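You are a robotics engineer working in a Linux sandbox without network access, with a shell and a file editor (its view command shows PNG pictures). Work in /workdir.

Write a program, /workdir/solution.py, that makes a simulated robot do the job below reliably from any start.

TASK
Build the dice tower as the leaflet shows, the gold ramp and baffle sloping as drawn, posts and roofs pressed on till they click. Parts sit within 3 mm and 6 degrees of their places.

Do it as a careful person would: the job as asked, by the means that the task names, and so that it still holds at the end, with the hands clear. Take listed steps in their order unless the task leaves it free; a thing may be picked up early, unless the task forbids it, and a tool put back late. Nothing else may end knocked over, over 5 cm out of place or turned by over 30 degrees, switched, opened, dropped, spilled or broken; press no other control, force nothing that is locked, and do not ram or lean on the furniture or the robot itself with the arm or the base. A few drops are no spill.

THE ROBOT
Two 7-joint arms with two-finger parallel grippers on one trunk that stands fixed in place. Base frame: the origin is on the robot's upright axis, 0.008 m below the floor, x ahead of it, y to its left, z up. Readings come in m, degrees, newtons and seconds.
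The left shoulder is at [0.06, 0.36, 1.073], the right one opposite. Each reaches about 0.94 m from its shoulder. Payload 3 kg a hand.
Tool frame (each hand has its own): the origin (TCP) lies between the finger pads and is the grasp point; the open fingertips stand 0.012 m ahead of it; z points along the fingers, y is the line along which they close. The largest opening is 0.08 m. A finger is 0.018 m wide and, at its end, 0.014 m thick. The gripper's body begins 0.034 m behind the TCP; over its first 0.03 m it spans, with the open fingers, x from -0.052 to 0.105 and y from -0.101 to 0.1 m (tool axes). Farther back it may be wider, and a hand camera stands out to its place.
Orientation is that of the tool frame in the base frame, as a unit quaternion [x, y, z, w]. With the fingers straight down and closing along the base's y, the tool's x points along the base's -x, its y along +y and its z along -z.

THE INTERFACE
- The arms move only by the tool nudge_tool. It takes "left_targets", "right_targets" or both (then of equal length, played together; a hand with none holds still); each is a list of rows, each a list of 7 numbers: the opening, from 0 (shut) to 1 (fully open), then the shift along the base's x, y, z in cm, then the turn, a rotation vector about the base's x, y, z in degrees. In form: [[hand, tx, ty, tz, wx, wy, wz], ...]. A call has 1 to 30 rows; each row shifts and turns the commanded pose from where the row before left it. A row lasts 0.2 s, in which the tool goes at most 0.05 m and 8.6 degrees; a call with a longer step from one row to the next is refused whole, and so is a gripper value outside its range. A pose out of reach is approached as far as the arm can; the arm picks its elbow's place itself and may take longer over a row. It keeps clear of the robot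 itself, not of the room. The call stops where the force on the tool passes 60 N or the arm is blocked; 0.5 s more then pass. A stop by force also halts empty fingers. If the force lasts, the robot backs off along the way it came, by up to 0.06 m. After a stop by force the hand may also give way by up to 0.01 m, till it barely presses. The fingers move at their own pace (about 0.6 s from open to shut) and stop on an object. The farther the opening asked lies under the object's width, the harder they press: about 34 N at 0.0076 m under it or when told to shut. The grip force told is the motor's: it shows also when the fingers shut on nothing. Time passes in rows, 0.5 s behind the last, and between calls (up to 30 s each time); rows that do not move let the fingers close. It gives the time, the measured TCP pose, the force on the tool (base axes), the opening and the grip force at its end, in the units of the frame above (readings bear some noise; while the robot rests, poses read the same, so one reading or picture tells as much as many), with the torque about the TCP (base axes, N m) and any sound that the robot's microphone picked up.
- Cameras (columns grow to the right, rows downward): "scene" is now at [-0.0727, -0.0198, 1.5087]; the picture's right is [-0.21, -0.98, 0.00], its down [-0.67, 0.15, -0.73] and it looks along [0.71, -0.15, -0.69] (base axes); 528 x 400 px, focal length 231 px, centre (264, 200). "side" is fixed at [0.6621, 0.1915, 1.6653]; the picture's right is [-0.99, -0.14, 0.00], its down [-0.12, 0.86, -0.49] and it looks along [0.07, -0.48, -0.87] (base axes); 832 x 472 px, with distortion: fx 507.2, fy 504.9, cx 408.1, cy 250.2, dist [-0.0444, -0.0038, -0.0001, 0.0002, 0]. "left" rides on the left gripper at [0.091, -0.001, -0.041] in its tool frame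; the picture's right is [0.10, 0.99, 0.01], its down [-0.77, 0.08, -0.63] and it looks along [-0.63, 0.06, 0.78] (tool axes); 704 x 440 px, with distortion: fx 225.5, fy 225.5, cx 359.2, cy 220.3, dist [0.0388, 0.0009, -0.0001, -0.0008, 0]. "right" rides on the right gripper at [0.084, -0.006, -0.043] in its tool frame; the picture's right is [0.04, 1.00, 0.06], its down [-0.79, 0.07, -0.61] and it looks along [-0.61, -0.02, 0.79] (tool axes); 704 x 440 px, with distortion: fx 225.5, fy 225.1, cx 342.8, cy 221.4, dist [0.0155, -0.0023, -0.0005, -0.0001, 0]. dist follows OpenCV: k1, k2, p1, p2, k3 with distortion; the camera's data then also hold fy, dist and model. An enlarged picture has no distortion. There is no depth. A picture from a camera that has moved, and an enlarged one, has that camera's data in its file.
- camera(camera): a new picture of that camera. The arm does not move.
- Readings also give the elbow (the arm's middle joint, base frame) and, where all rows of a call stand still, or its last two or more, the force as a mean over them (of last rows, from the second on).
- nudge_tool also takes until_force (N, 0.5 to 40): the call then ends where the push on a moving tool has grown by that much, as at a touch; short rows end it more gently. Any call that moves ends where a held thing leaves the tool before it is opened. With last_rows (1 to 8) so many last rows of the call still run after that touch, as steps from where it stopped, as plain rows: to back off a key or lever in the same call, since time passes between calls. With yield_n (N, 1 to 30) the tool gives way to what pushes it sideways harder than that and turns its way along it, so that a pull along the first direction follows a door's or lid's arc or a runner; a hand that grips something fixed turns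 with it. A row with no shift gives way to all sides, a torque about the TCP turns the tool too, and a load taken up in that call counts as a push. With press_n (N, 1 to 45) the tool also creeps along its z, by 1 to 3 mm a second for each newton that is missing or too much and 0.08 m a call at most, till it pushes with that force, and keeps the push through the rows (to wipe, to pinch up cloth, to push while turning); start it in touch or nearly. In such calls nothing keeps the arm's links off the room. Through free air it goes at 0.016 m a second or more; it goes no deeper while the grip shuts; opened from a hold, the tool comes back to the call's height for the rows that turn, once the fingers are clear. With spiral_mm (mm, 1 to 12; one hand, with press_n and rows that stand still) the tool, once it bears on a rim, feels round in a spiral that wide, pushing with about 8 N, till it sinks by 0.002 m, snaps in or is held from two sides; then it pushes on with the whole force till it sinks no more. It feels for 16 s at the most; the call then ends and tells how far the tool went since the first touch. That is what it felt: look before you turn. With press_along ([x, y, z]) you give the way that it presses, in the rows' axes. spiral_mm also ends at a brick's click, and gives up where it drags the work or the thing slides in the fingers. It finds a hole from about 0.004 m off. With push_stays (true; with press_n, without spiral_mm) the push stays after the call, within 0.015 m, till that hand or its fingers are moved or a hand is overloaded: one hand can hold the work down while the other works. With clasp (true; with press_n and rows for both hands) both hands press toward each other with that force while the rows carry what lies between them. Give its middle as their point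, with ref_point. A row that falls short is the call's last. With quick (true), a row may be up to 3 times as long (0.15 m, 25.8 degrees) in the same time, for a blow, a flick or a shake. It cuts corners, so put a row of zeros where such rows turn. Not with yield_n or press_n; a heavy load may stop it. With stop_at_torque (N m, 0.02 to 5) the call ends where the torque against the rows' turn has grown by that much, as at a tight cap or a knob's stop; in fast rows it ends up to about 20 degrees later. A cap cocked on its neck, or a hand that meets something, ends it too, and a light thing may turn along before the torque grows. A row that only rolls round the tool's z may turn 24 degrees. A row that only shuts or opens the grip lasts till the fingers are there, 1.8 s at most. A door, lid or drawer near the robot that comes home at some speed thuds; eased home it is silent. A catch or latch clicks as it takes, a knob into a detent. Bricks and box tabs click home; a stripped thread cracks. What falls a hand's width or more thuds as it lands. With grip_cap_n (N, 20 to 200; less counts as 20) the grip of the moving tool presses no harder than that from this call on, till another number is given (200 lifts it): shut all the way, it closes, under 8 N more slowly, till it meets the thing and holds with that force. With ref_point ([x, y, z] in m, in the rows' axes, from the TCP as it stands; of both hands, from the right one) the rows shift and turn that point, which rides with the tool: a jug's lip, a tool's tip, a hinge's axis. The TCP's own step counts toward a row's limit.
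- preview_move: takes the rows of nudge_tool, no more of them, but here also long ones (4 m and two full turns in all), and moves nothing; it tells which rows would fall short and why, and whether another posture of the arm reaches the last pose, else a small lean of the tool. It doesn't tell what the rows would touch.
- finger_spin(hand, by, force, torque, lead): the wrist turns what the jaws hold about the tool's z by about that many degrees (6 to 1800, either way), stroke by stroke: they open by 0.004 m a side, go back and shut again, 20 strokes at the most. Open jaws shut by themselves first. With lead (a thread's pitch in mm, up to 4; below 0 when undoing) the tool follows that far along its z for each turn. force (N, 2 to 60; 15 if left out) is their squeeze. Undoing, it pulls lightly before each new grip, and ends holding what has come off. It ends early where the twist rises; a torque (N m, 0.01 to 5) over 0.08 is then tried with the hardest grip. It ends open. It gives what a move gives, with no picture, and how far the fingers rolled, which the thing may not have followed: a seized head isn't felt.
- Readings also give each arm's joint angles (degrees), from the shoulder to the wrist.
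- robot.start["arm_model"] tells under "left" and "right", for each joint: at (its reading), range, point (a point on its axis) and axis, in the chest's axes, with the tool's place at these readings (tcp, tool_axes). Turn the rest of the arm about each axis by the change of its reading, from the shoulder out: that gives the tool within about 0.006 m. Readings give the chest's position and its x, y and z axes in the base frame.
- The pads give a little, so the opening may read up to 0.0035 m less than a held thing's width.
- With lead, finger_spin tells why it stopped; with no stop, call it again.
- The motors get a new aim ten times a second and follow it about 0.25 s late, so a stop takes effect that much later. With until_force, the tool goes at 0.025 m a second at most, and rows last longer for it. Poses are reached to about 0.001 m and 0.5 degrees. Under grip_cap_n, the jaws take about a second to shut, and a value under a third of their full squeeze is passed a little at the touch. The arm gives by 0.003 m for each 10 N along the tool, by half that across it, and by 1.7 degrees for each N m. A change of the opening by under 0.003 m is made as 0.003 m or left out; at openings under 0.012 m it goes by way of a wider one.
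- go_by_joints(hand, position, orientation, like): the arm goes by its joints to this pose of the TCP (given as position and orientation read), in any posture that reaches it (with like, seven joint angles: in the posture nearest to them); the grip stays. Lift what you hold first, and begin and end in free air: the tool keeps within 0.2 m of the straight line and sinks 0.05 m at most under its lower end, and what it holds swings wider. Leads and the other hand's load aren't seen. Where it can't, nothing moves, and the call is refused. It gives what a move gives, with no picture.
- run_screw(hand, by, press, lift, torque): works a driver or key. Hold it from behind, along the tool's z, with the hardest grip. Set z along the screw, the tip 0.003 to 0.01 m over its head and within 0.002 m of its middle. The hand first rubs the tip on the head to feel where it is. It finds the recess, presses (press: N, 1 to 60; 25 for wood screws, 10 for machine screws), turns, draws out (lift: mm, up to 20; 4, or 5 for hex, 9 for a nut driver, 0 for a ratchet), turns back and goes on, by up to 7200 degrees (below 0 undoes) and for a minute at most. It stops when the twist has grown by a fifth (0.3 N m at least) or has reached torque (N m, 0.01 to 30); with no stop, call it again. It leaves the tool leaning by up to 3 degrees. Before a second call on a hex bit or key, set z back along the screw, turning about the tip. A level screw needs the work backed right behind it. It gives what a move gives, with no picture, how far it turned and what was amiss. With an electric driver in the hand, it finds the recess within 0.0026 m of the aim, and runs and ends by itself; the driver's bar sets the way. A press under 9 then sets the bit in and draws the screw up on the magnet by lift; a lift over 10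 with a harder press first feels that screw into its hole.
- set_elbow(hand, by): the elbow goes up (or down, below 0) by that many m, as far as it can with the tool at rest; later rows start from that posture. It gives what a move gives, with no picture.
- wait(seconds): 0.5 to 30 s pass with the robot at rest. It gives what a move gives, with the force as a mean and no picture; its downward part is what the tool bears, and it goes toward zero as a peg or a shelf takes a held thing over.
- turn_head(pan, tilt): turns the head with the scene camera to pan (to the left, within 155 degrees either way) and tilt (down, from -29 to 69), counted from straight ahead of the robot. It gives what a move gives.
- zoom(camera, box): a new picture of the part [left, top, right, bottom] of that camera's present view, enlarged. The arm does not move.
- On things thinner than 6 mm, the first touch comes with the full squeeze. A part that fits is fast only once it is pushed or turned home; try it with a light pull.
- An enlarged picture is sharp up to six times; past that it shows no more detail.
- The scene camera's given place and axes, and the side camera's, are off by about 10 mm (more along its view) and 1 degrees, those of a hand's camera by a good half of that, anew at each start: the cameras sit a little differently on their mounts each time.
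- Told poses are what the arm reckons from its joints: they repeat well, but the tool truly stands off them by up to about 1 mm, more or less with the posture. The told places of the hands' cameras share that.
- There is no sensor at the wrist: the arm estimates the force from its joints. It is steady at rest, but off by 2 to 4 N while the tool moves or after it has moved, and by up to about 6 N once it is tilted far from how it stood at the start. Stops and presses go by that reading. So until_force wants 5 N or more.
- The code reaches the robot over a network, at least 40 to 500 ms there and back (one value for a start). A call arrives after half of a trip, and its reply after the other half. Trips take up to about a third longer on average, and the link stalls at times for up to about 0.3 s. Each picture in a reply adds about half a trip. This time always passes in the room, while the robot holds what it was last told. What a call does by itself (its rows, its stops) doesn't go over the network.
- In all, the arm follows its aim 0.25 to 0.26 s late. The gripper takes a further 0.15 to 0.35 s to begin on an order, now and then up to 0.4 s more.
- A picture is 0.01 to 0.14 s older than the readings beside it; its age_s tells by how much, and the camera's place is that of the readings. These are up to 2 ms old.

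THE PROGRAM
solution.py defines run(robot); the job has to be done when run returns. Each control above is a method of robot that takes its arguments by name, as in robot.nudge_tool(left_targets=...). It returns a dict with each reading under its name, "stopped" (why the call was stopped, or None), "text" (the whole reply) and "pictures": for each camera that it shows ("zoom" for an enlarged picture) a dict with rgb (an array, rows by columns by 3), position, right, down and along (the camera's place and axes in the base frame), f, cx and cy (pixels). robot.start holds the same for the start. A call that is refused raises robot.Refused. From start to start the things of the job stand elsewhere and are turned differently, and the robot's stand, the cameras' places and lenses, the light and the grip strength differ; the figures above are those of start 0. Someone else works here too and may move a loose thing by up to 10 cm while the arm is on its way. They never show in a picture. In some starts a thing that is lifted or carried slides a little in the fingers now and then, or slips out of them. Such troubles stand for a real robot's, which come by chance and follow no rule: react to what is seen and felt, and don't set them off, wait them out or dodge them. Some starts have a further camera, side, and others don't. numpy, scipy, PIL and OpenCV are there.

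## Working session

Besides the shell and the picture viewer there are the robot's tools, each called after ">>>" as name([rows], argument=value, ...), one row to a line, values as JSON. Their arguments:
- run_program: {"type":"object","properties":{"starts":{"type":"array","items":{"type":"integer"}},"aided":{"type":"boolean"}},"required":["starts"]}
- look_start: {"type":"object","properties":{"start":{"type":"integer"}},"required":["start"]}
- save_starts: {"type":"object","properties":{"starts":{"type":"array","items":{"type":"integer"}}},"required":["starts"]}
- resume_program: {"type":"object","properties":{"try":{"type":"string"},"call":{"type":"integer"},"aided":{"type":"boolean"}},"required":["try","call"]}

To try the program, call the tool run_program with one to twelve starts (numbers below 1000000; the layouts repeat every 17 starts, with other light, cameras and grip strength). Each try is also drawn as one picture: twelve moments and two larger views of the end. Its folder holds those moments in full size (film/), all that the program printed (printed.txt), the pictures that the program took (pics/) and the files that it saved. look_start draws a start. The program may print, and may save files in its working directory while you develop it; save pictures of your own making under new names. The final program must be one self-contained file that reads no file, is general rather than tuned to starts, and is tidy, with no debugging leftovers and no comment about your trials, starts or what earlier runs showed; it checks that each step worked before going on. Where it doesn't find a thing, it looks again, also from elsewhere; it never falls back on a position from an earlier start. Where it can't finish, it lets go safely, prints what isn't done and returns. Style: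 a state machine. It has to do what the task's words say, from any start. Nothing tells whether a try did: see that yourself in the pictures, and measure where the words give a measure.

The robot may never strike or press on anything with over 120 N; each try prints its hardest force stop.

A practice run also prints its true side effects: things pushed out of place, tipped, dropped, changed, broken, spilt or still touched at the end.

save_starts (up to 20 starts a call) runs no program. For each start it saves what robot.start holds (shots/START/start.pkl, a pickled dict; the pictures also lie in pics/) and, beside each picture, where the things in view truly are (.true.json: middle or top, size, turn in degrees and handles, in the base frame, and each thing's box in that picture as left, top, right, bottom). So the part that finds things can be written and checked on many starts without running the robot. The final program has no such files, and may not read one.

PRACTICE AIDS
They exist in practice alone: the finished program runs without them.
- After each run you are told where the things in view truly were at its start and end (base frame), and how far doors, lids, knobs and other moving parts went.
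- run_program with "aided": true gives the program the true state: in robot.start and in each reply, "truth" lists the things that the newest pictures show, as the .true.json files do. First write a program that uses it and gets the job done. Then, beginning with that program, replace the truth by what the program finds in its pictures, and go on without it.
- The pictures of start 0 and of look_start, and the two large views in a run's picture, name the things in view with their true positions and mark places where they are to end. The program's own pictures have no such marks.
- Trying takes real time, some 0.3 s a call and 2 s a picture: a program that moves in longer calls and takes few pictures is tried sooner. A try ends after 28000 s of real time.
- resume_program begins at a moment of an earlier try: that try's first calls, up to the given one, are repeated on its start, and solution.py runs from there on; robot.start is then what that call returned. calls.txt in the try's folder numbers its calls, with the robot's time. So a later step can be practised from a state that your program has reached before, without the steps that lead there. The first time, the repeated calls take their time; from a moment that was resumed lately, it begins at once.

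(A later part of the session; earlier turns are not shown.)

```bash
cd /workdir && cat src/40_arm* src/50_table*
```

```text
# ---------------------------------------------------------------- the arms

UPPER_ARM, FOREARM, FOREARM_KINK = 326.6, 392.8, 12.1
WRIST_BACK, WRIST_ASIDE = 207.0, 88.0
FULLY_OPEN = 80.0
TOUCH_N = 8


def pad_solids():
    """A finger's pad with its crossed grooves; its face is at y = 0."""
    angles = np.radians(np.arange(0, 91, 15))
    arc = list(zip(4.35 + 4.4 * np.cos(angles), 7.1 + 4.4 * np.sin(angles)))
    half = [prism([(0, -6), (8.75, -6), (0, 11.5)] + arc, 1.5, 9.5),
            hull(box(0, 8.75, 1.5, 1.5, -6, 2.8), box(2.3, 8.75, 0, 0, -6, 0.5)),
            hull(prism([(0, 11.5), (8.75, 2.8), (0, 2.8)] + arc, 1.5, 1.5),
                 prism([(2.3, 11.5), (8.75, 5.1), (2.3, 5.1)] + arc, 0, 0))]
    return half + [solid * [-1, 1, 1] for solid in half]


PAD = Shape(pad_solids(), spacing=0.8)
LINK = Shape([hull(box(-9, 9, 7.5, 14, -6, -6), box(-10.5, 10.5, 17, 26, -22, -22)),
              box(-10.5, 10.5, 11, 26, -34, -22)], spacing=3)
FINGER = Shape([hull(box(-9, 9, 0, 14, -6, 9), box(-6, 6, 0, 14, 12, 12))] + LINK.solids, spacing=3)
BODY = Shape([hull(box(-19, 19, -101, 101, -34, -34), box(-23, 23, -103, 103, -60, -60),
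                   box(-30, 30, -104, 104, -155, -110)),
              box(-52, -22, -20, 20, -102, -62), box(75, 130, -26, 26, -82, -37),
              hull(box(28, 36, -8, 8, -120, -105), box(85, 92, -14, 14, -75, -60)),
              hull(ring(46, -110, sides=12), ring(46, -200, sides=12))], spacing=4)
BODY_SKIN = np.vstack([BODY.points, surface(BODY.solids, 6)])
ROUND_HINGE = ring(54, 0)[:, :2]
WRIST_SKIN = surface([hull(box(-48, 0, -52, 52, -82, 52), prism(ROUND_HINGE + [WRIST_ASIDE, 0], -56, 56))], 12)
FOREARM_SKIN = surface([hull(prism(ROUND_HINGE, -125, 125), box(-300, -300, -58, 58, -58, 58))], 14)


def fingers_at(tool, opening, shape=FINGER):
    return [(shape, tool @ turn(z=side) @ shift(y=opening / 2)) for side in (0, 180)]


@functools.lru_cache(maxsize=None)
def hand_skin(opening):
    skin = np.vstack([FINGER.points, surface(FINGER.solids, 4)])
    return np.vstack([BODY_SKIN] + [carry(pose, skin) for _, pose in fingers_at(np.eye(4), opening)])


def lowest_spot(attitude):
    """Where shut fingers in this attitude touch a level face, from the tool's origin."""
    corners = np.vstack([carry(pose, PAD.corners) for _, pose in fingers_at(attitude, 0, PAD)])
    lowest = corners[:, 2].min()
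    return np.r_[corners[corners[:, 2] < lowest + 0.5, :2].mean(0), lowest]


def camera_pose(picture):
    right = unit(np.asarray(picture['right'], float))
    return frame_of(1000 * np.asarray(picture['position']), right, unit(np.cross(picture['along'], right)))


class Trouble(Exception):
    """A step did not work out."""


class Arm:
    """One arm with its hand and camera. Moves are reckoned from the measured pose."""

    def __init__(self, robot, side):
        self.robot, self.side, self.reply = robot, side, robot.start
        self.outward = 1 if side == 'left' else -1
        self.shoulder = 1000 * np.add(robot.start['chest position'], robot.start['arm_model'][side]['point'][0])
        self.lens = robot.start['pictures'][side]
        self.mount = inverse(self.pose) @ camera_pose(self.lens)
        self.mount_error = np.eye(4)
        self.white = np.ones(3)
        self.opening = FULLY_OPEN
        self.clicked = False

    def reading(self, name):
        return np.asarray(self.reply[f'{self.side}_{name}'], float)

    @property
    def pose(self):
        pose = shift(*1000 * self.reading('position'))
        pose[:3, :3] = Rotation.from_quat(self.reading('orientation')).as_matrix()
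        return pose

    @property
    def width(self):
        return 1000 * float(self.reading('width'))

    def station(self, ahead, outward):
        """An upright hand at about the shoulder's height."""
        return shift(*self.shoulder + [ahead, outward * self.outward, -10]) @ DOWN

    def bearing(self, point):
        return float(np.degrees(np.arctan2(point[1] - self.shoulder[1], point[0] - self.shoulder[0])))

    def posture(self, tools):
        """With the elbow up: the wrist's and the forearm's frames, and how far the arm is stretched."""
        along = tools[..., :3, 2]
        flange = tools[..., :3, 3] - WRIST_BACK * along
        wrist = flange + WRIST_ASIDE * unit(self.shoulder - flange)
        for _ in range(2):
            out = wrist - self.shoulder
            stretch = length(out)
            bend = np.arccos(np.clip((FOREARM ** 2 + stretch ** 2 - UPPER_ARM ** 2) / (2 * FOREARM * stretch), -1, 1))
            slope = (np.arcsin(out[..., 2] / stretch) - bend - np.radians(FOREARM_KINK))[..., None]
            forearm = unit(out * [1, 1, 0]) * np.cos(slope) + [0, 0, 1] * np.sin(slope)
            back = unit(along * dot(forearm, along)[..., None] - forearm)
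            wrist = flange + WRIST_ASIDE * back
        hinge = np.cross(along, back)
        return frame_of(flange, back, hinge), frame_of(wrist, forearm, hinge), length(wrist - self.shoulder)

    def roll(self, tools, wrist):
        """The last joint's angle from the middle of its range."""
        back, aside = (dot(wrist[..., :3, k], tools[..., :3, 0]) for k in (0, 1))
        return wrap(45 * self.outward - np.degrees(np.arctan2(aside, back)))

    def strain(self, tools):
        """How awkward poses are for the arm; infinite where they are out of reach."""
        wrist, forearm, stretch = self.posture(tools)
        roll = self.roll(tools, wrist)
        lean = np.degrees(np.arccos(np.clip(-tools[..., 2, 2], -1, 1)))
        possible = ((300 < stretch) & (stretch < 715) & (abs(roll) < 155) & (lean < 62)
                    & (dot(forearm[..., :3, 0], tools[..., :3, 2]) < 0.97))
        effort = (np.maximum(stretch - 660, 0) / 40) ** 3 + (roll / 145) ** 8 + (lean / 20) ** 2
        return np.where(possible, effort, np.inf)

    def between(self, start, goal, step, degrees=7.5):
        """Poses from start to goal, turning the way round that the last joint allows."""
        leans, yaws = [], []
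        for pose in (start, goal):
            leans.append(unit(np.cross([0, 0, -1], pose[:3, 2])) * tilt_of(pose @ DOWN))
            yaws.append(yaw_of(turn(*-leans[-1]) @ pose @ DOWN))
        about = [self.roll(pose, self.posture(pose)[0]) + self.bearing(place_of(pose)) for pose in (start, goal)]
        spin = wrap(yaws[1] - yaws[0] - about[1] + about[0]) + about[1] - about[0]
        way, tip = place_of(goal) - place_of(start), leans[1] - leans[0]
        count = int(np.ceil(max(length(way) / step, (abs(spin) + length(tip)) / degrees, 1)))
        return [shift(*place_of(start) + share * way) @ turn(*leans[0] + share * tip) @ turn(z=yaws[0] + share * spin)
                @ DOWN for share in np.arange(1, count + 1) / count]

    def follow(self, poses, **options):
        """Moves through the poses, a row each. Returns whether it got through without a stop."""
        rows = [np.r_[self.opening / FULLY_OPEN, (place_of(b) - place_of(a)) / 10, turn_between(a, b)].tolist()
                for a, b in zip([self.pose] + poses, poses)]
        for first in range(0, len(rows), 30):
            self.reply = self.robot.nudge_tool(**{f'{self.side}_targets': rows[first:first + 30]}, **options)
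            heard = [line for line in self.reply['text'].splitlines() if line.startswith('heard')]
            self.clicked |= any('snap' in line or 'click' in line for line in heard)
            if self.reply['stopped']:
                return False
        return True

    def glide(self, goal, step=12, **options):
        return self.follow(self.between(self.pose, goal, step), **options)

    def rise(self, height, step=12, **options):
        return self.glide(shift(z=height) @ self.pose, step, **options)

    def set_fingers(self, opening):
        self.opening = min(opening, FULLY_OPEN)
        self.follow([self.pose] * 3)

    def look(self, points=None, margin=12.0):
        """An enlarged picture round these points, or the camera's whole view."""
        size = np.array(self.lens['rgb'].shape[1::-1], float) - 0.1
        middle, extent = size / 2, size
        if points is not None:
            seen = carry(inverse(self.pose @ self.mount @ self.mount_error), np.reshape(points, (-1, 3)))
            per_mm = self.lens['f'] / np.maximum(seen[:, 2:], 20)
            pixels = seen[:, :2] * per_mm + [self.lens['cx'], self.lens['cy']]
            low, high = (pixels - margin * per_mm).min(0).clip(0, size), (pixels + margin * per_mm).max(0).clip(0, size)
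            middle, extent = (low + high) / 2, size * np.clip(((high - low) / size).max(), 1 / 6, 1)
        corner = np.clip(middle - extent / 2, 0, size - extent)
        self.reply = {**self.reply, **self.robot.zoom(camera=self.side, box=np.r_[corner, corner + extent].tolist())}
        picture = self.reply['pictures']['zoom']
        return View(picture, camera_pose(picture) @ self.mount_error, fingers_at(self.pose, self.width), self.white)


# --------------------------------------------------------------- the table

HEADROOM = 25.0


@dataclass(eq=False)
class Thing:
    """A thing on the table, with the seat or the rack that it is in. A stray is a part that had to be sought."""
    kind: Kind
    pose: np.ndarray
    seat: Seat = None
    rack: object = None
    stray: bool = False

    @property
    def corners(self):
        return carry(self.pose, self.kind.shape.corners)

    @property
    def middle(self):
        return carry(self.pose, self.kind.shape.middle)

    @property
    def tops(self):
        """The places by which a fingertip can draw the thing along, with how much less each is liked."""
        if tilt_of(self.pose) < 5:
            return [(carry(self.pose, point), cost) for point, cost in self.kind.tops]
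        top = np.r_[self.middle[:2], self.corners[:, 2].max()]
        return [(top, 0)] if self.kind.shape.distance(carry(inverse(self.pose), [top]))[0] < 1.5 else []


def pairs_of(things):
    return [(thing.kind.shape, thing.pose) for thing in things]


def corners_of(things):
    return np.vstack([thing.corners for thing in things])


class Table:
    """What is known of the table top. The front's frame lies on the near edge, with x inward."""

    def __init__(self, kit, courtyard_pose):
        self.kit = kit
        self.level = courtyard_pose[2, 3] - PLINTH * kit.scale
        self.courtyard = Thing(kit.courtyard, courtyard_pose)
        self.things = [self.courtyard]
        self.front = None

    def copy(self):
        twin = copy.copy(self)
        twin.things = [copy.copy(thing) for thing in self.things]
        twin.courtyard = twin.things[0]
        return twin

    def all_but(self, *some):
        return [thing for thing in self.things if thing not in some]

    def loose(self, *kinds):
        return [thing for thing in self.things if thing.kind in kinds and not thing.seat]

    @property
    def tower(self):
        return [self.courtyard] + [thing for thing in self.things if thing.seat]

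    def group(self, thing):
        """What stands together with a thing, the tower or a rack with its stock; the base comes first."""
        base = thing.rack or thing
        return self.tower if thing in self.tower else [base] + [each for each in self.things if each.rack is base]

    @property
    def ceiling(self):
        """The height over which a hand meets nothing."""
        tallest = max(thing.corners[:, 2].max() for thing in self.tower)
        return max(tallest, self.level + 136 * self.kit.scale) + HEADROOM

    def put_courtyard(self, pose):
        for thing in self.tower:
            thing.pose = pose @ thing.seat.pose if thing.seat else pose

    def put_in(self, thing, seat):
        thing.seat, thing.pose = seat, self.courtyard.pose @ seat.pose

    def open_seats(self):
        """The empty seats of the leaflet's first unfinished step."""
        taken = [thing.seat for thing in self.things]
        steps = ([seat for seat in step if seat not in taken] for step in self.kit.steps)
        return next((step for step in steps if step), [])

    def seat_under(self, thing):
        """The open seat in which a thing sits, or None."""
        for seat, twist in itertools.product(self.open_seats(), thing.kind.turns):
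            seated = Thing(seat.kind, self.courtyard.pose @ seat.pose @ twist)
            if seat.kind is thing.kind and length(seated.corners - thing.corners).max() < 3:
                return seat
        return None


class Terrain:
    """A height map of some things, with a cell for each square millimetre."""
    ORIGIN, CELLS = np.array([200, -1150]), np.array([1000, 2300])
    MARGINS = (1, 3, 6)

    def __init__(self, things, level):
        self.level = level
        self.heights = np.zeros(self.CELLS, np.uint8)
        solids = [carry(thing.pose, solid) for thing in things for solid in thing.kind.shape.solids]
        for solid in sorted(solids, key=lambda corners: corners[:, 2].max()):
            eighths = (8 * (solid[:, :2] - self.ORIGIN))[:, ::-1].round().astype(np.int32)
            height = int(np.clip(np.ceil(solid[:, 2].max() - level), 1, 255))
            cv2.fillConvexPoly(self.heights, cv2.convexHull(eighths), height, shift=3)
        self.widened = [cv2.dilate(self.heights, np.ones((2 * margin + 1,) * 2)) for margin in self.MARGINS]

    def cells(self, points):
        x, y = (np.clip((points[..., k] + (0.5 - self.ORIGIN[k])).astype(int), 0, self.CELLS[k] - 1) for k in (0, 1))
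        return x * self.CELLS[1] + y

    def sunk(self, points):
        """For each margin, how deep the deepest of the points lies in something."""
        cells, over = self.cells(points), points[..., 2] - self.level
        return np.stack([(layer.take(cells) - over).max(-1) for layer in self.widened], -1)

    def rises(self, arm, tools, opening):
        """For each margin, how much higher the hand has to be to keep it."""
        wrist, forearm, _ = arm.posture(tools)
        hand = self.sunk(carry(tools, hand_skin(round(opening)))) + [1, 1.5, 2]
        links = np.maximum(self.sunk(carry(wrist, WRIST_SKIN)), self.sunk(carry(forearm, FOREARM_SKIN)))
        return np.maximum(hand, links[..., -1:] + [5, 15, 30]).clip(0)

    def distances(self):
        """The layer of distances to the nearest thing; below zero within one."""
        outside, inside = (cv2.distanceTransform(mask.astype(np.uint8), cv2.DIST_L2, 5)
                           for mask in (self.heights == 0, self.heights > 0))
        return outside - np.maximum(inside - 1, 0)
```

```bash
cd /workdir && cat src/60_scout*
```

```text
# ----------------------------------------------------------- finding things

ON_TABLE = (4, 4, 0.2, 0, 0, 4)
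ALL_YAWS = [turn(z=yaw) for yaw in range(0, 360, 6)]


def flat_shifts(reach, step):
    return grid(span(reach, step), span(reach, step), [0])


def small_yaws(reach, step):
    return [turn(z=yaw) for yaw in span(reach, step)]


def patches(mask, bridge=0):
    """The pixels of each patch in a mask, the largest first; gaps of up to bridge pixels don't part them."""
    joined = cv2.dilate(mask.astype(np.uint8), np.ones((int(bridge) + 1,) * 2))
    count, labels = cv2.connectedComponents(joined)
    found = [np.argwhere(mask & (labels == label))[:, ::-1] for label in range(1, count)]
    return sorted((pixels for pixels in found if len(pixels) > 20), key=len, reverse=True)


def area_of(points):
    return cv2.contourArea(cv2.convexHull(points[:, :2].astype(np.float32)))


def colour_match(things, view, others):
    """How much of the first thing's outline its colour fills, and how much of a band round them all."""
    kind, per_mm = things[0].kind, view.per_mm(things[0].middle)
    colour = view.coloured(kind.colour)
    free = ~view.covered(others + view.blockers + pairs_of(things[1:]), 2 * per_mm)
    free &= colour | ~(view.coloured('blue') | view.coloured('red'))
    whole = view.covered([(kind.painted, things[0].pose)])
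    band = view.covered(pairs_of(things), 7 * per_mm) & ~view.covered(pairs_of(things), 2 * per_mm)
    return ((colour & whole & free).sum() / max((whole & free).sum(), 0.12 * whole.sum(), 1),
            (colour & band & free).sum() / max((band & free).sum(), 1))


class Crew:
    """Both arms, of which one works at a time, and what their cameras find out about the table."""

    def __init__(self, robot):
        self.arms = [Arm(robot, 'right'), Arm(robot, 'left')]
        self.out = set(self.arms)
        self.table = None
        self.pad_sightings = {}

    def cruising(self, tool, load=()):
        """The tool's pose raised or lowered till it and its load, given in its frame, just clear everything."""
        lowest = carry(tool, np.vstack([BODY.corners, FINGER.corners, *load]))[:, 2].min()
        return shift(z=self.table.ceiling - lowest) @ tool if self.table else tool

    def travel(self, arm, goal, load=()):
        """Clears the other arm away, then goes up, across and down to the goal."""
        for other in self.out - {arm}:
            self.park(other)
        self.out.add(arm)
        return self._go_over(arm, goal, load)

    def park(self, arm):
        self._go_over(arm, arm.station(370, 110))
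        self.out.discard(arm)

    def _go_over(self, arm, goal, load=()):
        start = arm.pose
        height = max(self.cruising(pose, load)[2, 3] for pose in [start] + arm.between(start, goal, 200))
        up, over = (shift(z=max(height - pose[2, 3], 0)) @ pose for pose in (start, goal))
        step = 28 if len(load) else 45
        return arm.follow(arm.between(start, up, step) + [up] + arm.between(up, over, step) + [over]
                          + arm.between(over, goal, 12) + [goal])

    def vantage(self, arm, point, heading=0, distance=290, slants=(18, 34)):
        """A pose from which the arm's camera sees the point, with the hand turned by heading; or None."""
        terrain = Terrain(self.table.things, self.table.level)
        for lean, slant in itertools.product((0, 15, 30), slants):
            attitude = turn(z=arm.bearing(point)) @ turn(y=-lean) @ turn(z=heading) @ DOWN
            seen_at = place_of(arm.mount) + carry(turn(y=-slant), [0, 0, distance])
            tool = shift(*point - carry(attitude, seen_at)) @ attitude
            tool = max(tool, self.cruising(tool), key=lambda pose: pose[2, 3])
            if arm.strain(tool) < np.inf and not terrain.rises(arm, tool, FULLY_OPEN).any():
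                return tool
        return None

    def nearest_arm(self, point):
        return min(self.arms, key=lambda arm: length(point - arm.shoulder) + 60 * (arm not in self.out))

    def views_of(self, corners, headings, arm=None, margin=15, **how):
        middle = (corners.min(0) + corners.max(0)) / 2
        arm = arm or self.nearest_arm(middle)
        poses = [self.vantage(arm, middle, heading, **how) for heading in headings]
        return [arm.look(corners, margin) for pose in poses if pose is not None and self.travel(arm, pose)]

    def overviews(self, near=None):
        """Yields arms and their whole views from station to station, first round and second."""
        right, left = self.arms
        for ahead, offsets in ((530, (-260, -20, 210)), (640, (-330, -130, 110)), (450, (-330, -130, 110))):
            stations = [(arm, arm.station(ahead, offset)) for arm in (right, left) for offset in offsets]
            if near is not None:
                stations.sort(key=lambda station: abs(station[1][1, 3] - near[1]))
            for arm, pose in stations:
                self.travel(arm, pose)
                yield arm, arm.look()

    def calibrate(self, arm):
        """Learns how the camera sits on the hand from the finger pads, and its tint from the table."""
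        for ahead, outward in ((580, -130), (520, -200), (640, -40)):
            self.travel(arm, arm.station(ahead, outward))
            arm.mount_error = np.eye(4)
            sightings = []
            for opening in (14, 46, FULLY_OPEN):
                arm.set_fingers(opening)
                pads = fingers_at(arm.pose, arm.width, PAD)
                view = arm.look([carry(pose, PAD.corners) for _, pose in pads], 14)
                view.blockers = fingers_at(arm.pose, arm.width, LINK)
                sightings.append((view, *edges_of(pads, view, most=300), inverse(view.pose)))
            tries = np.array([shift(*offset) for offset in grid(span(16, 1), span(16, 1), span(18, 3))])
            scores = sum(view.closeness(tries @ told, points[::3], tangents[::3], 1.5 * view.focal / 100)
                         for view, points, tangents, told in sightings)
            arm.mount_error = inverse(tries[scores.argmax()])
            self.pad_sightings[arm] = sightings
            values, matched = adjust(self._pads_seen(arm), (3, 3, 3, 0.2, 0.2, 0.5), (1.5, 1.2, 0.8, 0.5, 0.3, 0.3))
            arm.mount_error = arm.mount_error @ moved(values)
            if np.concatenate(matched).mean() > 0.55:
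                image = arm.look().image
                pixels = image[:len(image) // 2].reshape(-1, 3)
                pixels = pixels[(pixels.min(1) > 0.7 * pixels.max(1)) & (pixels.min(1) > 30) & (pixels.max(1) < 250)]
                if len(pixels):
                    arm.white = np.median(pixels / pixels.mean(1, keepdims=True), axis=0)
                return
        raise Trouble(f'the {arm.side} camera does not make out its fingers')

    def _pads_seen(self, arm):
        return [(view, points, tangents, lambda values, told=told: inverse(arm.mount_error @ moved(values)) @ told)
                for view, points, tangents, told in self.pad_sightings[arm]]

    def find_courtyard(self):
        """Finds the courtyard by its lawn, and from it the table's height and the kit's size."""
        kit = Kit(0.96)
        for arm, wide in self.overviews():
            for pixels in patches(wide.coloured('green'))[:3]:
                pose, eye = self._courtyard_at(kit, arm, wide, pixels)
                if pose is not None and self._measure_courtyard(kit, arm, pose, eye):
                    return
        raise Trouble('the courtyard is nowhere to be seen')

    @staticmethod
    def _courtyard_at(kit, arm, wide, pixels):
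        below = 100 * np.sqrt(7300 / max(area_of(wide.on_level(pixels, wide.eye[2] - 100)), 1))
        lawn = wide.on_level(pixels, wide.eye[2] - below).mean(0)
        if not 220 < below < 600 or length((lawn - arm.shoulder)[:2]) > 900:
            return None, None
        view = arm.look(lawn, 140)
        found = []
        for farther in (0.92, 1.0, 1.08):
            pivot = view.eye + farther * (lawn - view.eye)
            pose = shift(*pivot + np.multiply([98, 0, 10], kit.scale))
            pairs = [(kit.courtyard.shape, pose)]
            guesses = sweep(pairs, [view], (), pivot, ALL_YAWS, flat_shifts(15, 3), 5, 2)
            change, share = fits(pairs, [view], (), pose, (15, 15, 15, 0, 0, 5), guesses, (6, 5, 4, 3, 2, 1.5, 1))[0]
            found.append((share, change @ pose))
        share, pose = max(found, key=lambda fit: fit[0])
        return (pose, view.eye) if share > 0.4 else (None, None)

    def _measure_courtyard(self, kit, arm, pose, eye):
        """One view leaves size and distance open; views from all round settle both, and the camera's tilt."""
        def placed(values):
            return shift(*values[6:9]) @ rough @ turn(z=values[9]) @ swell(1 + values[10] / 100)

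        self.table = Table(kit, pose)
        plinth = carry(pose, box(-90, 56, -56, 56, 0, 0))
        views = self.views_of(plinth, np.array([85, 0, -90, -180]) * arm.outward, arm, 25, slants=(24, 36))
        if len(views) < 3:
            return False
        seen = [(view, *edges_of([(kit.courtyard.shape, pose)], view)) for view in views]
        tries = np.array([about(eye, swell(factor)) for factor in 1 + span(0.14, 0.003)])
        scores = sum(view.closeness(inverse(view.pose) @ tries, points, tangents, 3 * view.per_mm(place_of(pose)))
                     for view, points, tangents in seen)
        rough = tries[scores.argmax()] @ pose
        sightings = [(view, points, tangents,
                      lambda values, view=view: inverse(view.pose @ moved(values)) @ placed(values) @ inverse(pose))
                     for view, points, tangents in seen]
        values, matched = adjust(sightings + self._pads_seen(arm), (2, 2, 2, 0.5, 0.5, 0.5, 5, 5, 5, 3, 2),
                                 (4, 3, 2.5, 2, 1.5, 1, 0.7, 0.5, 0.5))
        if np.concatenate(matched[:len(views)]).mean() < 0.4:
            return False
        arm.mount_error = arm.mount_error @ moved(values)
        final = placed(values)
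        self.table = Table(Kit(kit.scale * final[2, 2]), shift(*place_of(final)) @ turn(z=yaw_of(final)))
        return True

    def find_leaflet(self):
        """The leaflet's card stands behind the parts, and the hands have to keep clear of it."""
        table, leaflet = self.table, self.table.kit.leaflet
        foot = np.r_[table.courtyard.middle[:2] + [220, 0], table.level]
        views, found = [], []
        for _, wide in itertools.islice(self.overviews(near=foot), 5):
            views = views[-1:] + [wide]
            for size in 1.01 + span(0.09, 0.03) if len(views) > 1 else ():
                pose = shift(*foot) @ swell(size)
                pairs = [(leaflet.shape, pose)]
                guesses = sweep(pairs, views, (), foot, small_yaws(36, 3), grid(span(200, 10), span(300, 10), [0]), 10, 2)
                change, share = fits(pairs, views, (), pose, (20, 20, 0, 0, 0, 5), guesses, (16, 12, 9, 7, 5, 4))[0]
                found.append((share, change @ pose))
            share, pose = max(found, key=lambda fit: fit[0], default=(0, None))
            if share > 0.55:
                break
        if share > 0.3:
            table.things.append(Thing(leaflet, pose))

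    def stocked(self, kind, pose):
        """A thing of this kind, and what stands in it if it is a rack."""
        kit = self.table.kit
        stock = {kit.post_rack: kit.post, kit.wall_rack: kit.plain}.get(kind)
        base = Thing(kind, pose)
        return [base] + [Thing(stock, pose @ shift(x * kit.scale, 0, SLOT_FLOOR * kit.scale), rack=base)
                         for x in (SLOTS if stock else ())]

    def hunt(self, wanted, near=None):
        """Looks from station to station till a thing of each wanted kind is added to the table's."""
        wanted = list(wanted)
        for arm, wide in self.overviews(near):
            self.spot(wanted, arm, wide)
            if not wanted:
                return
        raise Trouble('not found: ' + ', '.join(kind.name for kind in wanted))

    def spot(self, wanted, arm, wide):
        """Tries the wanted kinds on each coloured patch that no known thing accounts for."""
        table = self.table
        per_mm = wide.focal / (wide.eye[2] - table.level)
        for colour in dict.fromkeys(kind.colour for kind in wanted):
            unknown = wide.coloured(colour)
            while kinds := [kind for kind in dict.fromkeys(wanted) if kind.colour == colour]:
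                unknown &= ~wide.covered(pairs_of(table.things) + wide.blockers, 4 * per_mm)
                pixels = next(iter(patches(unknown, 0 if colour == 'red' else 8 * per_mm)), None)
                if pixels is None:
                    break
                things = self._identify(kinds, arm, wide.on_level(pixels, table.level + 10))
                if things:
                    table.things += things
                    wanted.remove(things[0].kind)
                else:
                    unknown[pixels[:, 1], pixels[:, 0]] = False

    def _identify(self, kinds, arm, ground):
        """The things of the first of these kinds that this patch of ground turns out to be."""
        middle, area = ground.mean(0), area_of(ground)
        kinds = [kind for kind in kinds if max(150, 0.2 * area_of(kind.shape.corners)) < area < 150000]
        if (not kinds or abs(middle[1] - arm.pose[1, 3]) > 300
                or min(length((middle - each.shoulder)[:2]) for each in self.arms) > 960):
            return []
        view = arm.look(ground, 35)
        return next(filter(None, (self._recognise(kind, view, ground) for kind in kinds)), [])

    def _recognise(self, kind, view, ground):
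        """The things that a part of this kind on this patch of ground makes, if the view bears it out."""
        others = pairs_of(self.table.things)
        step = float(np.clip(kind.shape.radius / 14, 2, 5))
        middle = np.r_[(ground.min(0) + ground.max(0))[:2] / 2, self.table.level]
        rim = cv2.convexHull((ground - middle)[:, :2].astype(np.float32))
        shifts = flat_shifts(np.ptp(ground, axis=0).max() / 2 + 15, step)
        shifts = shifts[[cv2.pointPolygonTest(rim, (x, y), True) > -15 for x, y, _ in shifts]]
        both = [view, view.stencil(kind.colour)]
        pose = shift(*middle) @ kind.rests[0]
        pairs = pairs_of(self.stocked(kind, pose))
        guesses = sweep(pairs, both, (), middle, ALL_YAWS[:len(ALL_YAWS) // len(kind.turns)], shifts, 1.4 * step, 5)
        best = (0.0, [])
        for change, share in fits(pairs, [view], others, shift(*middle), (4, 4, 0.5, 0, 0, 4), guesses,
                                  (5, 4, 3, 2, 1.4, 1)):
            things = self.stocked(kind, change @ pose)
            fill, spill = colour_match(things, view, others)
            if share > 0.5 and fill > 0.8 and (spill < 0.25 or len(things) > 1):
                least = least_presence(pairs_of(things), [view], others)
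                if least > 0.4 and share + least + fill - spill > best[0]:
                    best = (share + least + fill - spill, things)
        return best[1]

    def inspect_racks(self):
        """Fits the racks from close by and tells their walls apart."""
        kit, table = self.table.kit, self.table
        tints = {}
        for rack in sorted(table.loose(kit.post_rack, kit.wall_rack), key=lambda thing: -thing.pose[1, 3]):
            group = table.group(rack)
            others = pairs_of(table.all_but(*group))
            arm = self.nearest_arm(rack.middle)
            facing = wrap(yaw_of(rack.pose) - arm.bearing(rack.middle), 180)
            views = self.views_of(corners_of(group), (facing - 22, facing + 22), arm, slants=(36,))
            shifts = flat_shifts(8, 1) + [0, 0, table.level - rack.pose[2, 3]]
            guesses = sweep(pairs_of(group), views, others, rack.middle, small_yaws(2, 1), shifts, 1.5, 3)
            change, share = fits(pairs_of(group), views, others, rack.pose, ON_TABLE, guesses, (1.5, 1, 0.7, 0.5))[0]
            if share < 0.35:
                raise Trouble(f'the {rack.kind.name} does not look as it should')
            change = shift(z=table.level - (change @ rack.pose)[2, 3]) @ change
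            for thing in group:
                thing.pose = change @ thing.pose
            for wall in group:
                if wall.kind is kit.plain:
                    tints[wall] = [self._warmth(wall, views, across, heights)
                                   for across, heights in ((26, (42, 44, 46)), (8, (20, 24, 28)))]
        walls = sorted(tints, key=lambda wall: 2 * tints[wall][0] + tints[wall][1])
        for wall in walls[4:]:
            wall.kind = kit.window
        max(walls[:4], key=lambda wall: tints[wall][1]).kind = kit.gate
        return tints

    def _warmth(self, wall, views, across, heights):
        """How much redder than blue a wall looks there: cream bricks do, and the rack seen through the gate."""
        colours = []
        for view in views:
            side = 2 * np.sign(carry(inverse(wall.pose), view.eye)[0])
            points = carry(wall.pose, grid([side], span(across, 2), heights) * self.table.kit.scale)
            colours.append(view.sample(view.project(points)) / view.white)
        red, _, blue = np.vstack(colours).T
        return float(np.median((red - blue) / (red + blue + 1)))

    def find_front(self):
        """Finds the table's near edge, which runs across the racks; else keeps behind the nearest thing."""
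        table = self.table
        rack = table.loose(table.kit.post_rack)[0].pose
        frame = shift(*place_of(rack)) @ turn(z=wrap(yaw_of(rack), 180))
        nearest = min(carry(inverse(frame), thing.corners)[:, 0].min() for thing in table.things)
        table.front = frame @ shift(nearest)
        line = grid([0], span(220, 4), [0])
        tangents = np.tile([0.0, 1.0, 0.0], (len(line), 1))
        for aside in (-100, 100):
            arm = self.nearest_arm(carry(frame, [0, aside, 0]))
            pose = self.vantage(arm, carry(frame, [nearest - 100, aside, 0]), distance=330)
            if pose is None or not self.travel(arm, pose):
                continue
            view = arm.look()
            for x in np.arange(nearest + 15, nearest - 220, -1):
                tries = np.array([frame @ shift(x, aside) @ turn(z=yaw) for yaw in span(2, 0.5)])
                scores = view.closeness(inverse(view.pose) @ tries, line, tangents, 3)
                if scores.max() > 0.55:
                    table.front = tries[scores.argmax()]
                    return

    def survey(self):
        for arm in reversed(self.arms):
            self.calibrate(arm)
        self.find_courtyard()
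        self.find_leaflet()
        kit = self.table.kit
        self.hunt([kit.post_rack] + 2 * [kit.wall_rack] + [kit.baffle, kit.ramp, kit.crown] + 4 * [kit.roof],
                  near=self.arms[0].station(0, 400)[:3, 3])
        self.inspect_racks()
        self.find_front()

    def sight(self, arm, thing, reach=10, twist=6):
        """Looks at a thing and what stands with it, and corrects their place by up to about so much, if they are there."""
        group = self.table.group(thing)
        views = [arm.look(corners_of(group), reach + 2)]
        pairs, others, middle = pairs_of(group), pairs_of(self.table.all_but(*group)), group[0].middle
        step = np.sqrt(reach / 10)
        guesses = sweep(pairs, views, others, middle, small_yaws(twist, step), flat_shifts(reach, step), 1.5 * step, 3)
        change, share = refit(pairs, views, others, shift(*middle), ON_TABLE)
        farther, better = fits(pairs, views, others, shift(*middle), ON_TABLE, guesses, (2 * step, 2, 1.4, 1, 0.6, 0.4))[0]
        if better > share + 0.05:
            change, share = farther, better - 0.1
        for each in group if share > 0.42 else ():
            each.pose = change @ each.pose
        return share > 0.42

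    def visits(self, thing, **how):
        """Yields an arm each time that its camera has come to another side of a thing."""
        arm = self.nearest_arm(thing.middle)
        arm.opening = FULLY_OPEN
        for heading in (0, -90, 90):
            pose = self.vantage(arm, thing.middle, heading, **how)
            if pose is not None and self.travel(arm, pose):
                yield arm

    def views_round(self, corners, margin, slants):
        arm = self.nearest_arm(corners.mean(0))
        arm.opening = FULLY_OPEN
        return self.views_of(corners, np.array([100, 45, -15, -75, -135, -190]) * arm.outward, arm, margin, slants=slants)

    def sees_seated(self, arm, thing):
        """Whether a part shows in its seat, from where the arm is or else from another side."""
        others = pairs_of(self.table.all_but(thing))
        return any(self.sight(each, thing) and presence(*pairs_of([thing]), [each.look(thing.corners)], others) > 0.5
                   for each in itertools.chain([arm], self.visits(thing)))

    def roll_call(self, doubtful):
        """Looks at everything again and seeks the parts that aren't there; the doubtful one in any case."""
        table, courtyard = self.table, self.table.courtyard
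        if not any(self.sight(arm, courtyard, 120, 45) and self.sight(arm, courtyard)
                   for arm in self.visits(courtyard, distance=360)):
            raise Trouble('the courtyard is not found again')
        for part in sorted(table.loose(*table.kit.parts), key=lambda part: part is not doubtful):
            if part is doubtful or not (part.rack or any(self.sight(arm, part) for arm in self.visits(part))):
                fields = [part.middle + offset for offset in [np.zeros(3), *ring(170, 0, sides=6)]]
                if not any(self.seek(part, field) for field in fields):
                    raise Trouble(f'the {part.kind.name} is not found again')

    def seek(self, thing, near):
        """Looks for a part, however it lies, in the field round a point. Returns whether it is there."""
        table, kind = self.table, thing.kind
        others = pairs_of(table.all_but(thing))
        middle = np.r_[near[:2], table.level]
        views = self.views_round(middle + box(-100, 100, -100, 100, 0, 40), 0, (22, 34))
        if len(views) < 3:
            return False
        points, scores = edges_in_space(views, middle + flat_shifts(130, CELL / 2), others)
        voted = list(votes(kind, points, scores, table.level)) if len(points) else []
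        poses = distinct(voted, kind.shape.middle, 9, 8)
        poses += distinct([vote for vote in voted if tilt_of(vote[1]) < 25], kind.shape.middle, 9, 3)
        poses += [thing.pose] + [table.courtyard.pose @ seat.pose for seat in table.open_seats() if seat.kind is kind]
        found = self._likeliest(thing, poses, views, [np.eye(4)], cube(12, 1.5), (3, 2, 1.4, 1, 0.7))
        return self._confirm(thing, distinct(found, kind.shape.middle, 4, 4), views)

    def _likeliest(self, thing, poses, views, *search):
        """Plausible fits from near these poses with their merits, the best first."""
        kind, others = thing.kind, pairs_of(self.table.all_but(thing))
        found = []
        for share, pose in polish(kind, poses, views, others, *search):
            if share > 0.45 and has_room(kind.shape, pose, others, self.table.level):
                fills = [colour_match([Thing(kind, pose)], view, others)[0] for view in views[::2] if kind.colour]
                found.append((share - tilt_of(pose) / 2500 - max(0.8 - np.mean(fills or 1), 0), pose))
        return sorted((fit for fit in found if fit[0] > 0.42), key=lambda fit: -fit[0])

    def _confirm(self, thing, poses, views):
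        """Settles the thing's pose from close by. Returns whether it is there."""
        shape, fine = thing.kind.shape, ([turn(*twist) for twist in cube(6, 3)], cube(3, 1), (1.4, 1, 0.7, 0.5))
        poses = distinct(self._likeliest(thing, poses, views, *fine), shape.middle, 3, 3)
        views = poses and self.views_round(carry(poses[0], shape.corners), 18, (38, 28))
        if not views:
            return False
        poses.append(poses[0] @ about(shape.middle, turn(y=180)))
        merit, pose = next(iter(self._likeliest(thing, poses, views, *fine)), (0, None))
        if merit > 0.5:
            thing.pose, thing.rack, thing.stray = settled(shape, pose, self.table.level), None, True
        return merit > 0.5
```

```bash
cd /workdir && cat src/70_planner*
```

```text
# ---------------------------------------------------------------- planning

CRAMPED = np.array([np.inf, 8, 2, 0])
BLOCKED = 500.0


@dataclass
class Move:
    """A thing's way to a goal, which for a seat lies in the courtyard's frame.

    With a grip of no width the thing is drawn along. Without an arm there is no direct way.
    """
    cost: float
    thing: Thing
    seat: Seat = None
    arm: Arm = None
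    grip: Grip = None
    goal: np.ndarray = None


def cost_of(moves):
    return sum(move.cost for move in moves)


class Planner:
    """Chooses arms, grips and seats for the things on a table. With anyhow, rescue grips and all rests count too."""

    def __init__(self, arms, table, anyhow=False):
        self.arms, self.table, self.anyhow = arms, table, anyhow

    def terrain(self, without=(), extra=()):
        return Terrain(self.table.all_but(*without) + list(extra), self.table.level)

    def efforts(self, tools, opening, terrain, lift, slide=0.0):
        """For each arm, what it costs to bring the hand down to these poses from so much higher."""
        costs = np.array([np.where(arm.strain(shift(z=lift) @ tools) < np.inf, arm.strain(tools), np.inf)
                          for arm in self.arms])
        for arm, row in zip(self.arms, costs):
            rises = terrain.rises(arm, tools[row < np.inf], opening)
            row[row < np.inf] += CRAMPED[(rises <= slide).sum(1)] + (rises * (rises <= slide)).max(1) / 40
        return costs

    def holds(self, kind, pose, terrain, slide=0.0):
        """What it costs to hold a part in this pose, for each arm, grip and turn of the part."""
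        tools = pose @ kind.tools
        tools[[grip.shallow for grip in kind.grips], :, 2, 3] += 3
        lift = self.table.ceiling - carry(pose, kind.shape.corners)[:, 2].min()
        usable = (abs(tools[..., 2, 1]) < 0.5) & (tools[..., 2, 2] < -0.45)
        usable[kind.usual:] &= self.anyhow
        openings = np.array([[grip.opening] for grip in kind.grips])
        costs = np.full((len(self.arms), *usable.shape), np.inf)
        for opening in np.unique(openings):
            chosen = usable & (openings == opening)
            costs[:, chosen] = self.efforts(tools[chosen], opening, terrain, lift, slide)
        return costs + 20 * tools[..., 2, 1] ** 2

    def join(self, thing, taking, pose, leaving, seat=None):
        """The cheapest move with one grip for both taking a thing and leaving it in this pose."""
        kind = thing.kind
        totals = taking.min(2) + leaving.min(2) + kind.costs
        a, g = np.unravel_index(totals.argmin(), totals.shape)
        if totals[a, g] > BLOCKED:
            return Move(BLOCKED, thing, seat)
        first, last = kind.turns[taking[a, g].argmin()], kind.turns[leaving[a, g].argmin()]
        grip = replace(kind.grips[g], pose=first @ kind.grips[g].pose)
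        return Move(totals[a, g], thing, seat, self.arms[a], grip, pose @ last @ inverse(first))

    def seated(self, seat):
        return Thing(seat.kind, self.table.courtyard.pose @ seat.pose, seat)

    def direct(self, thing, taking, seat, terrain):
        """The move straight to a seat, unless a stop on the table seems better."""
        leaving = self.holds(thing.kind, self.seated(seat).pose, terrain, seat.slide)
        by_relay = min(thing.kind.relay + min(taking.min(), 25) + leaving.min(), BLOCKED)
        move = self.join(thing, taking, seat.pose, leaving, seat)
        return move if move.cost < by_relay else Move(by_relay, thing, seat)

    def step(self, first=None):
        """The moves of the leaflet's current step, for each seat to begin with; the handiest parts go first."""
        seats = self.table.open_seats()
        kind = seats[0].kind
        order, taking = [], {}
        for _ in seats:
            rising = [self.seated(seat) for seat in seats if order]
            left = [thing for thing in self.table.loose(kind) if thing not in order]
            for thing in left:
                taking[thing] = self.holds(kind, thing.pose, self.terrain(order + [thing], rising))
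            order.append(first if first in left else min(left, key=lambda thing: taking[thing].min()))

        @functools.cache
        def ways(filled):
            if len(filled) == len(seats):
                return [[]]
            thing = order[len(filled)]
            terrain = self.terrain(order[:len(filled) + 1], map(self.seated, filled))
            return [[self.direct(thing, taking[thing], seat, terrain)] + min(ways(filled | {seat}), key=cost_of)
                    for seat in seats if seat not in filled]

        return ways(frozenset())

    def rehearse(self, site):
        """All the moves that are left, if the courtyard stood at this site."""
        table, moves = self.table.copy(), []
        table.put_courtyard(site)
        while table.open_seats():
            for move in min(Planner(self.arms, table).step(), key=cost_of):
                move.thing.seat = move.seat
                moves.append(move)
            table.put_courtyard(site)
        return moves

    def spots(self, radius, terrain, keep_free):
        """Roomy places within easy reach, well apart from each other and outside the (middle, radius) circles."""
        table = self.table
        across = carry(inverse(table.front), corners_of(table.things))[:, 1]
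        points = carry(table.front, grid(np.arange(radius + 20, 300, 10), np.arange(across.min(), across.max(), 10), [0]))
        room = terrain.distances().take(terrain.cells(points)) - radius
        for middle, berth in keep_free:
            room = np.minimum(room, length((points - middle)[:, :2]) - berth - radius)
        reaches = np.array([length((points - arm.shoulder)[:, :2]) for arm in self.arms])
        merit = np.minimum(room, 70) + 20 * (reaches < 740).sum(0)
        chosen = []
        for k in np.argsort(-merit):
            if room[k] > 12 and reaches[:, k].min() < 760 and all(length(points[k] - spot) > 60 for spot in chosen):
                chosen.append(points[k])
        return chosen[:8 if self.anyhow else 14]

    def stops(self, thing, terrain, keep_free):
        """Yields poses to leave a thing in on the table, with the costs of leaving it so and of taking it again.

        A thing that is let go with a small tilt rights itself.
        """
        kind = thing.kind
        radius = kind.shape.radius if self.anyhow else length(kind.shape.corners[:, :2]).max()
        spots = self.spots(radius, terrain, keep_free)
        for spot, rest in itertools.product(spots, kind.rests if self.anyhow else kind.rests[:1]):
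            tilt = tilt_of(rest)
            for yaw in range(0, 360 if tilt > 1 else 360 // len(kind.turns), 30):
                place = shift(*spot) @ turn(z=yaw)
                leaving = self.holds(kind, place @ rest, terrain, 8 * (tilt > 45))
                again = self.holds(kind, place @ (rest if tilt > 45 else kind.rests[0]), terrain) if tilt > 1 else leaving
                yield place @ rest, leaving + length((spot - thing.middle)[:2]) / 300 + tilt / 3 * (tilt < 45), again

    def route(self, thing, ends=(), keep_free=()):
        """The first move on a thing's best way to one of the ends, which are seats with what each costs later on.

        On the way it may be left on the table and gripped anew. With no ends it stays there.
        """
        kind, terrain = thing.kind, self.terrain([thing])
        taking = self.holds(kind, thing.pose, terrain)
        stops = list(self.stops(thing, terrain, keep_free)) if taking.min() < np.inf else []
        finals = [(seat.pose, self.holds(kind, self.seated(seat).pose, terrain, seat.slide) + later, seat)
                  for seat, later in ends]
        goals = finals
        for _ in range(4 if ends else 1):
            onward = np.min([leaving.min(2) for _, leaving, _ in goals] or [0], axis=0) + kind.costs
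            goals = finals + [(pose, leaving + kind.relay + (again.min(2) + onward).min(), None) for pose, leaving, again in stops]
        return min((self.join(thing, taking, *goal) for goal in goals), key=lambda move: move.cost,
                   default=Move(BLOCKED, thing))

    def ease(self, kind, pose, terrain):
        return (self.holds(kind, pose, terrain).min(2) + kind.costs).min()

    def ways_out(self, thing, terrain):
        """Straight, free ways over the table, each with what it costs to go it and to grip the thing there."""
        room, front = terrain.distances(), self.table.front
        foot = carry(thing.pose, thing.kind.shape.points)
        least = np.clip(room.take(terrain.cells(foot)).min() - 1.2, -3, 4)
        for direction in ring(1, 0, sides=20) @ front[:3, :3].T:
            for distance in range(10, 270, 10):
                there = foot + direction * distance
                if room.take(terrain.cells(there)).min() <= least or carry(inverse(front), there.mean(0))[0] < 30:
                    break
                if distance % 20 == 0:
                    cost = self.ease(thing.kind, shift(*direction * distance) @ thing.pose, terrain)
                    yield cost + distance / 30, direction * distance
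                    if cost < 1:
                        break

    def drag(self, thing):
        """The move in which a fingertip draws a thing that is hard to grip to where that is easier."""
        kind, terrain = thing.kind, self.terrain([thing])
        best, now = Move(BLOCKED, thing), self.ease(kind, thing.pose, terrain)
        if now < (16 if self.anyhow else 7) or not thing.tops:
            return best
        ways = sorted((entry for entry in self.ways_out(thing, terrain) if entry[0] < now - 3), key=lambda entry: entry[0])
        footprint = cv2.convexHull(thing.corners[:, :2].astype(np.float32))
        for arm, (top, risk) in itertools.product(self.arms, thing.tops):
            attitudes = [turn(z=arm.bearing(thing.middle) + aside) @ turn(y=-lean) @ turn(z=heading) @ DOWN
                         for aside in span(24, 12) for lean in range(0, 51, 10) for heading in range(0, 360, 30)]
            tools = np.array([shift(*top - lowest_spot(each)) @ each for each in attitudes])
            alone = Planner([arm], self.table)
            tools = tools[alone.efforts(tools, 0, terrain, 120)[0] < np.inf]
            for cost, way in ways:
                borne_at = top + 0.7 * (top[2] - self.table.level) * unit(way)
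                if cost + risk < best.cost and len(tools) and cv2.pointPolygonTest(footprint, borne_at[:2], False) > 0:
                    efforts = cost + risk + np.max([alone.efforts(shift(*way * share) @ tools, 0, terrain, 120)[0]
                                                    for share in np.linspace(0, 1, int(length(way) / 10) + 1)], axis=0)
                    if efforts.min() < best.cost:
                        grip = Grip(inverse(thing.pose) @ tools[efforts.argmin()], 0, 0)
                        best = Move(efforts.min(), thing, None, arm, grip, shift(*way) @ thing.pose)
        return best

    def tow(self, path):
        """The move that slides the courtyard farthest along a path with one grip, and how many poses that is."""
        courtyard, tower = self.table.courtyard, self.table.tower
        others = self.terrain(tower)
        costs = np.array([self.holds(courtyard.kind, pose, others)[..., 0] for pose in path])
        costs[0] = self.holds(courtyard.kind, path[0], self.terrain([courtyard]))[..., 0]
        costs = np.maximum.accumulate(costs) + courtyard.kind.costs
        costs[:-1] += 30 + np.arange(len(path) - 1, 0, -1)[:, None, None]
        count, a, g = np.unravel_index(costs.argmin(), costs.shape)
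        if count == 0:
            return Move(BLOCKED, courtyard), 0
        return Move(costs.min(), courtyard, None, self.arms[a], courtyard.kind.grips[g], path[count]), count

    def blockers(self, thing):
        """The fewest loose neighbours that have to go before a thing can be gripped or drawn out."""
        def free_without(gone):
            planner = Planner(self.arms, copy.copy(self.table), self.anyhow)
            planner.table.things = self.table.all_but(*gone)
            return planner.ease(thing.kind, thing.pose, planner.terrain([thing])) < np.inf or planner.drag(thing).arm

        gone = [other for other in self.table.loose(*self.table.kit.parts) if other is not thing]
        if free_without([]) or not free_without(gone):
            return []
        for other in sorted(gone, key=lambda other: (-other.kind.relay, -length(other.middle - thing.middle))):
            if free_without([each for each in gone if each is not other]):
                gone.remove(other)
        return gone

    def proposals(self):
        """Yields moves that would get on with the leaflet's current step, the likeliest first."""
        planners = self, Planner(self.arms, self.table, anyhow=True)
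        things = sorted((move.thing for move in self.step()[0]), key=lambda thing: not thing.stray)
        for thing in things:
            ways = sorted(self.step(thing), key=cost_of)
            least = min(cost_of(way[1:]) for way in ways)
            ends = [(way[0].seat, cost_of(way[1:]) - least) for way in ways]
            for planner in planners:
                yield planner.drag(thing)
                yield ways[0][0]
                yield planner.route(thing, ends)
                for blocker, mover in itertools.product(planner.blockers(thing), planners):
                    yield mover.route(blocker, keep_free=[(thing.middle, 330), (place_of(self.table.courtyard.pose), 170)])
                    yield mover.drag(blocker)


class Sites:
    """The poses to which the courtyard can be slid, on a lattice of turns and shifts, with the cost of each way."""
    AXES = span(120, 7.5), span(300, 10), span(400, 10)
    STEPS = length(grid(span(12, 12), span(10, 10), span(10, 10))).reshape(3, 3, 3)

    def __init__(self, planner):
        self.planner, self.table = planner, planner.table
        table, shape = self.table, self.table.kit.courtyard.shape
        middle = table.courtyard.middle
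        self.turned = np.array([about(middle, turn(z=yaw)) @ table.courtyard.pose for yaw in self.AXES[0]])
        self.shifts = carry(turn(z=yaw_of(table.front)), grid(*self.AXES[1:], [0]))
        (x0, y0, _), (x1, y1, _) = shape.corners.min(0), shape.corners.max(0)
        self.rim = np.vstack([np.linspace(a, b, 20) for a, b in outline(rectangle(x0, x1, y0, y1))])
        self.movable = [thing for thing in table.loose(table.kit.roof)
                        if planner.ease(thing.kind, thing.pose, planner.terrain([thing])) < 8]
        self.toll = self._tolls()
        self.way = self._ways()

    def _lattice(self, values):
        return np.reshape(values, [len(axis) for axis in self.AXES])

    def _tolls(self):
        """What it costs to pass each pose, for want of room or for things that would have to be moved."""
        fixed = self.planner.terrain(self.table.tower + self.movable)
        rooms = fixed.distances(), Terrain(self.movable, self.table.level).distances()
        tolls = []
        for pose in self.turned:
            points = carry(pose, self.rim) + self.shifts[:, None]
            room, spare = (layer.take(fixed.cells(points)).min(1) for layer in rooms)
            room = np.minimum(room, carry(inverse(self.table.front), points)[..., 0].min(1) + 4)
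            tolls.append(np.where(room < 2, np.inf, np.maximum(12 - room, 0) ** 2) + 60 * (spare < 10))
        return self._lattice(tolls)

    def _ways(self):
        way = np.full(self.toll.shape, np.inf)
        way[tuple(len(axis) // 2 for axis in self.AXES)] = 0
        for _ in range(70):
            way = np.minimum(way, ndimage.grey_erosion(way, structure=-self.STEPS) + self.toll)
        return way

    def pose(self, node):
        return shift(*self.shifts[node[1] * len(self.AXES[2]) + node[2]]) @ self.turned[node[0]]

    def path(self, node):
        """The poses from where the courtyard is to this node."""
        nodes, padded = [tuple(node)], np.pad(self.way, 1, constant_values=np.inf)
        while self.way[nodes[-1]] > 0:
            around = padded[tuple(slice(k, k + 3) for k in nodes[-1])] + np.where(self.STEPS, self.STEPS, np.inf)
            nodes.append(tuple(np.add(nodes[-1], np.unravel_index(around.argmin(), around.shape)) - 1))
        return [self.pose(node) for node in reversed(nodes)]

    def in_the_way(self, path):
        rim = carry(np.array(path), self.rim)[..., :2]
        return [thing for thing in self.movable if len(path) > 1 and
                length(rim - thing.middle[:2]).min() < min(19, length(rim[0] - thing.middle[:2]).min() - 1)]

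    def promising(self, count):
        """Nodes well apart from each other, chosen by how well the arms reach the parts and the tower."""
        table = self.table
        shoulders = np.array([arm.shoulder[:2] for arm in self.planner.arms])
        towers = (self.turned[:, None, :3, 3] + self.shifts).reshape(-1, 3)
        at_tower = (np.maximum(length(towers[:, None, :2] - shoulders) - 660, 0) / 70) ** 3
        guess = self.way.ravel() / 250
        for thing in table.all_but(*table.tower):
            if thing.kind.grips:
                at_part = (np.maximum(length(thing.middle[:2] - shoulders) - 760, 0) / 45) ** 3
                guess = guess + (np.minimum(at_part - at_part.min(), thing.kind.relay) + at_tower).min(1)
        posts = Terrain(table.loose(table.kit.post), table.level)
        guess += np.maximum(120 - posts.distances().take(posts.cells(towers)), 0) / 8
        places = grid(*self.AXES) * [1.5, 1, 1]
        nodes = []
        while len(nodes) < count and guess.min() < np.inf:
            nodes.append(np.unravel_index(guess.argmin(), self.way.shape))
            guess[length(places - places[guess.argmin()]) < 38] = np.inf
        return nodes

    def best_path(self):
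        """The way to the site at which the rest of the job is easiest; it may be to stay."""
        here = np.unravel_index(self.way.argmin(), self.way.shape)
        bother = 3 if len(self.table.tower) == 1 else 30
        return self.path(min([here] + self.promising(9), key=lambda node: (
            cost_of(self.planner.rehearse(self.pose(node))) + self.way[node] / 250 + bother * (node != here))))
```

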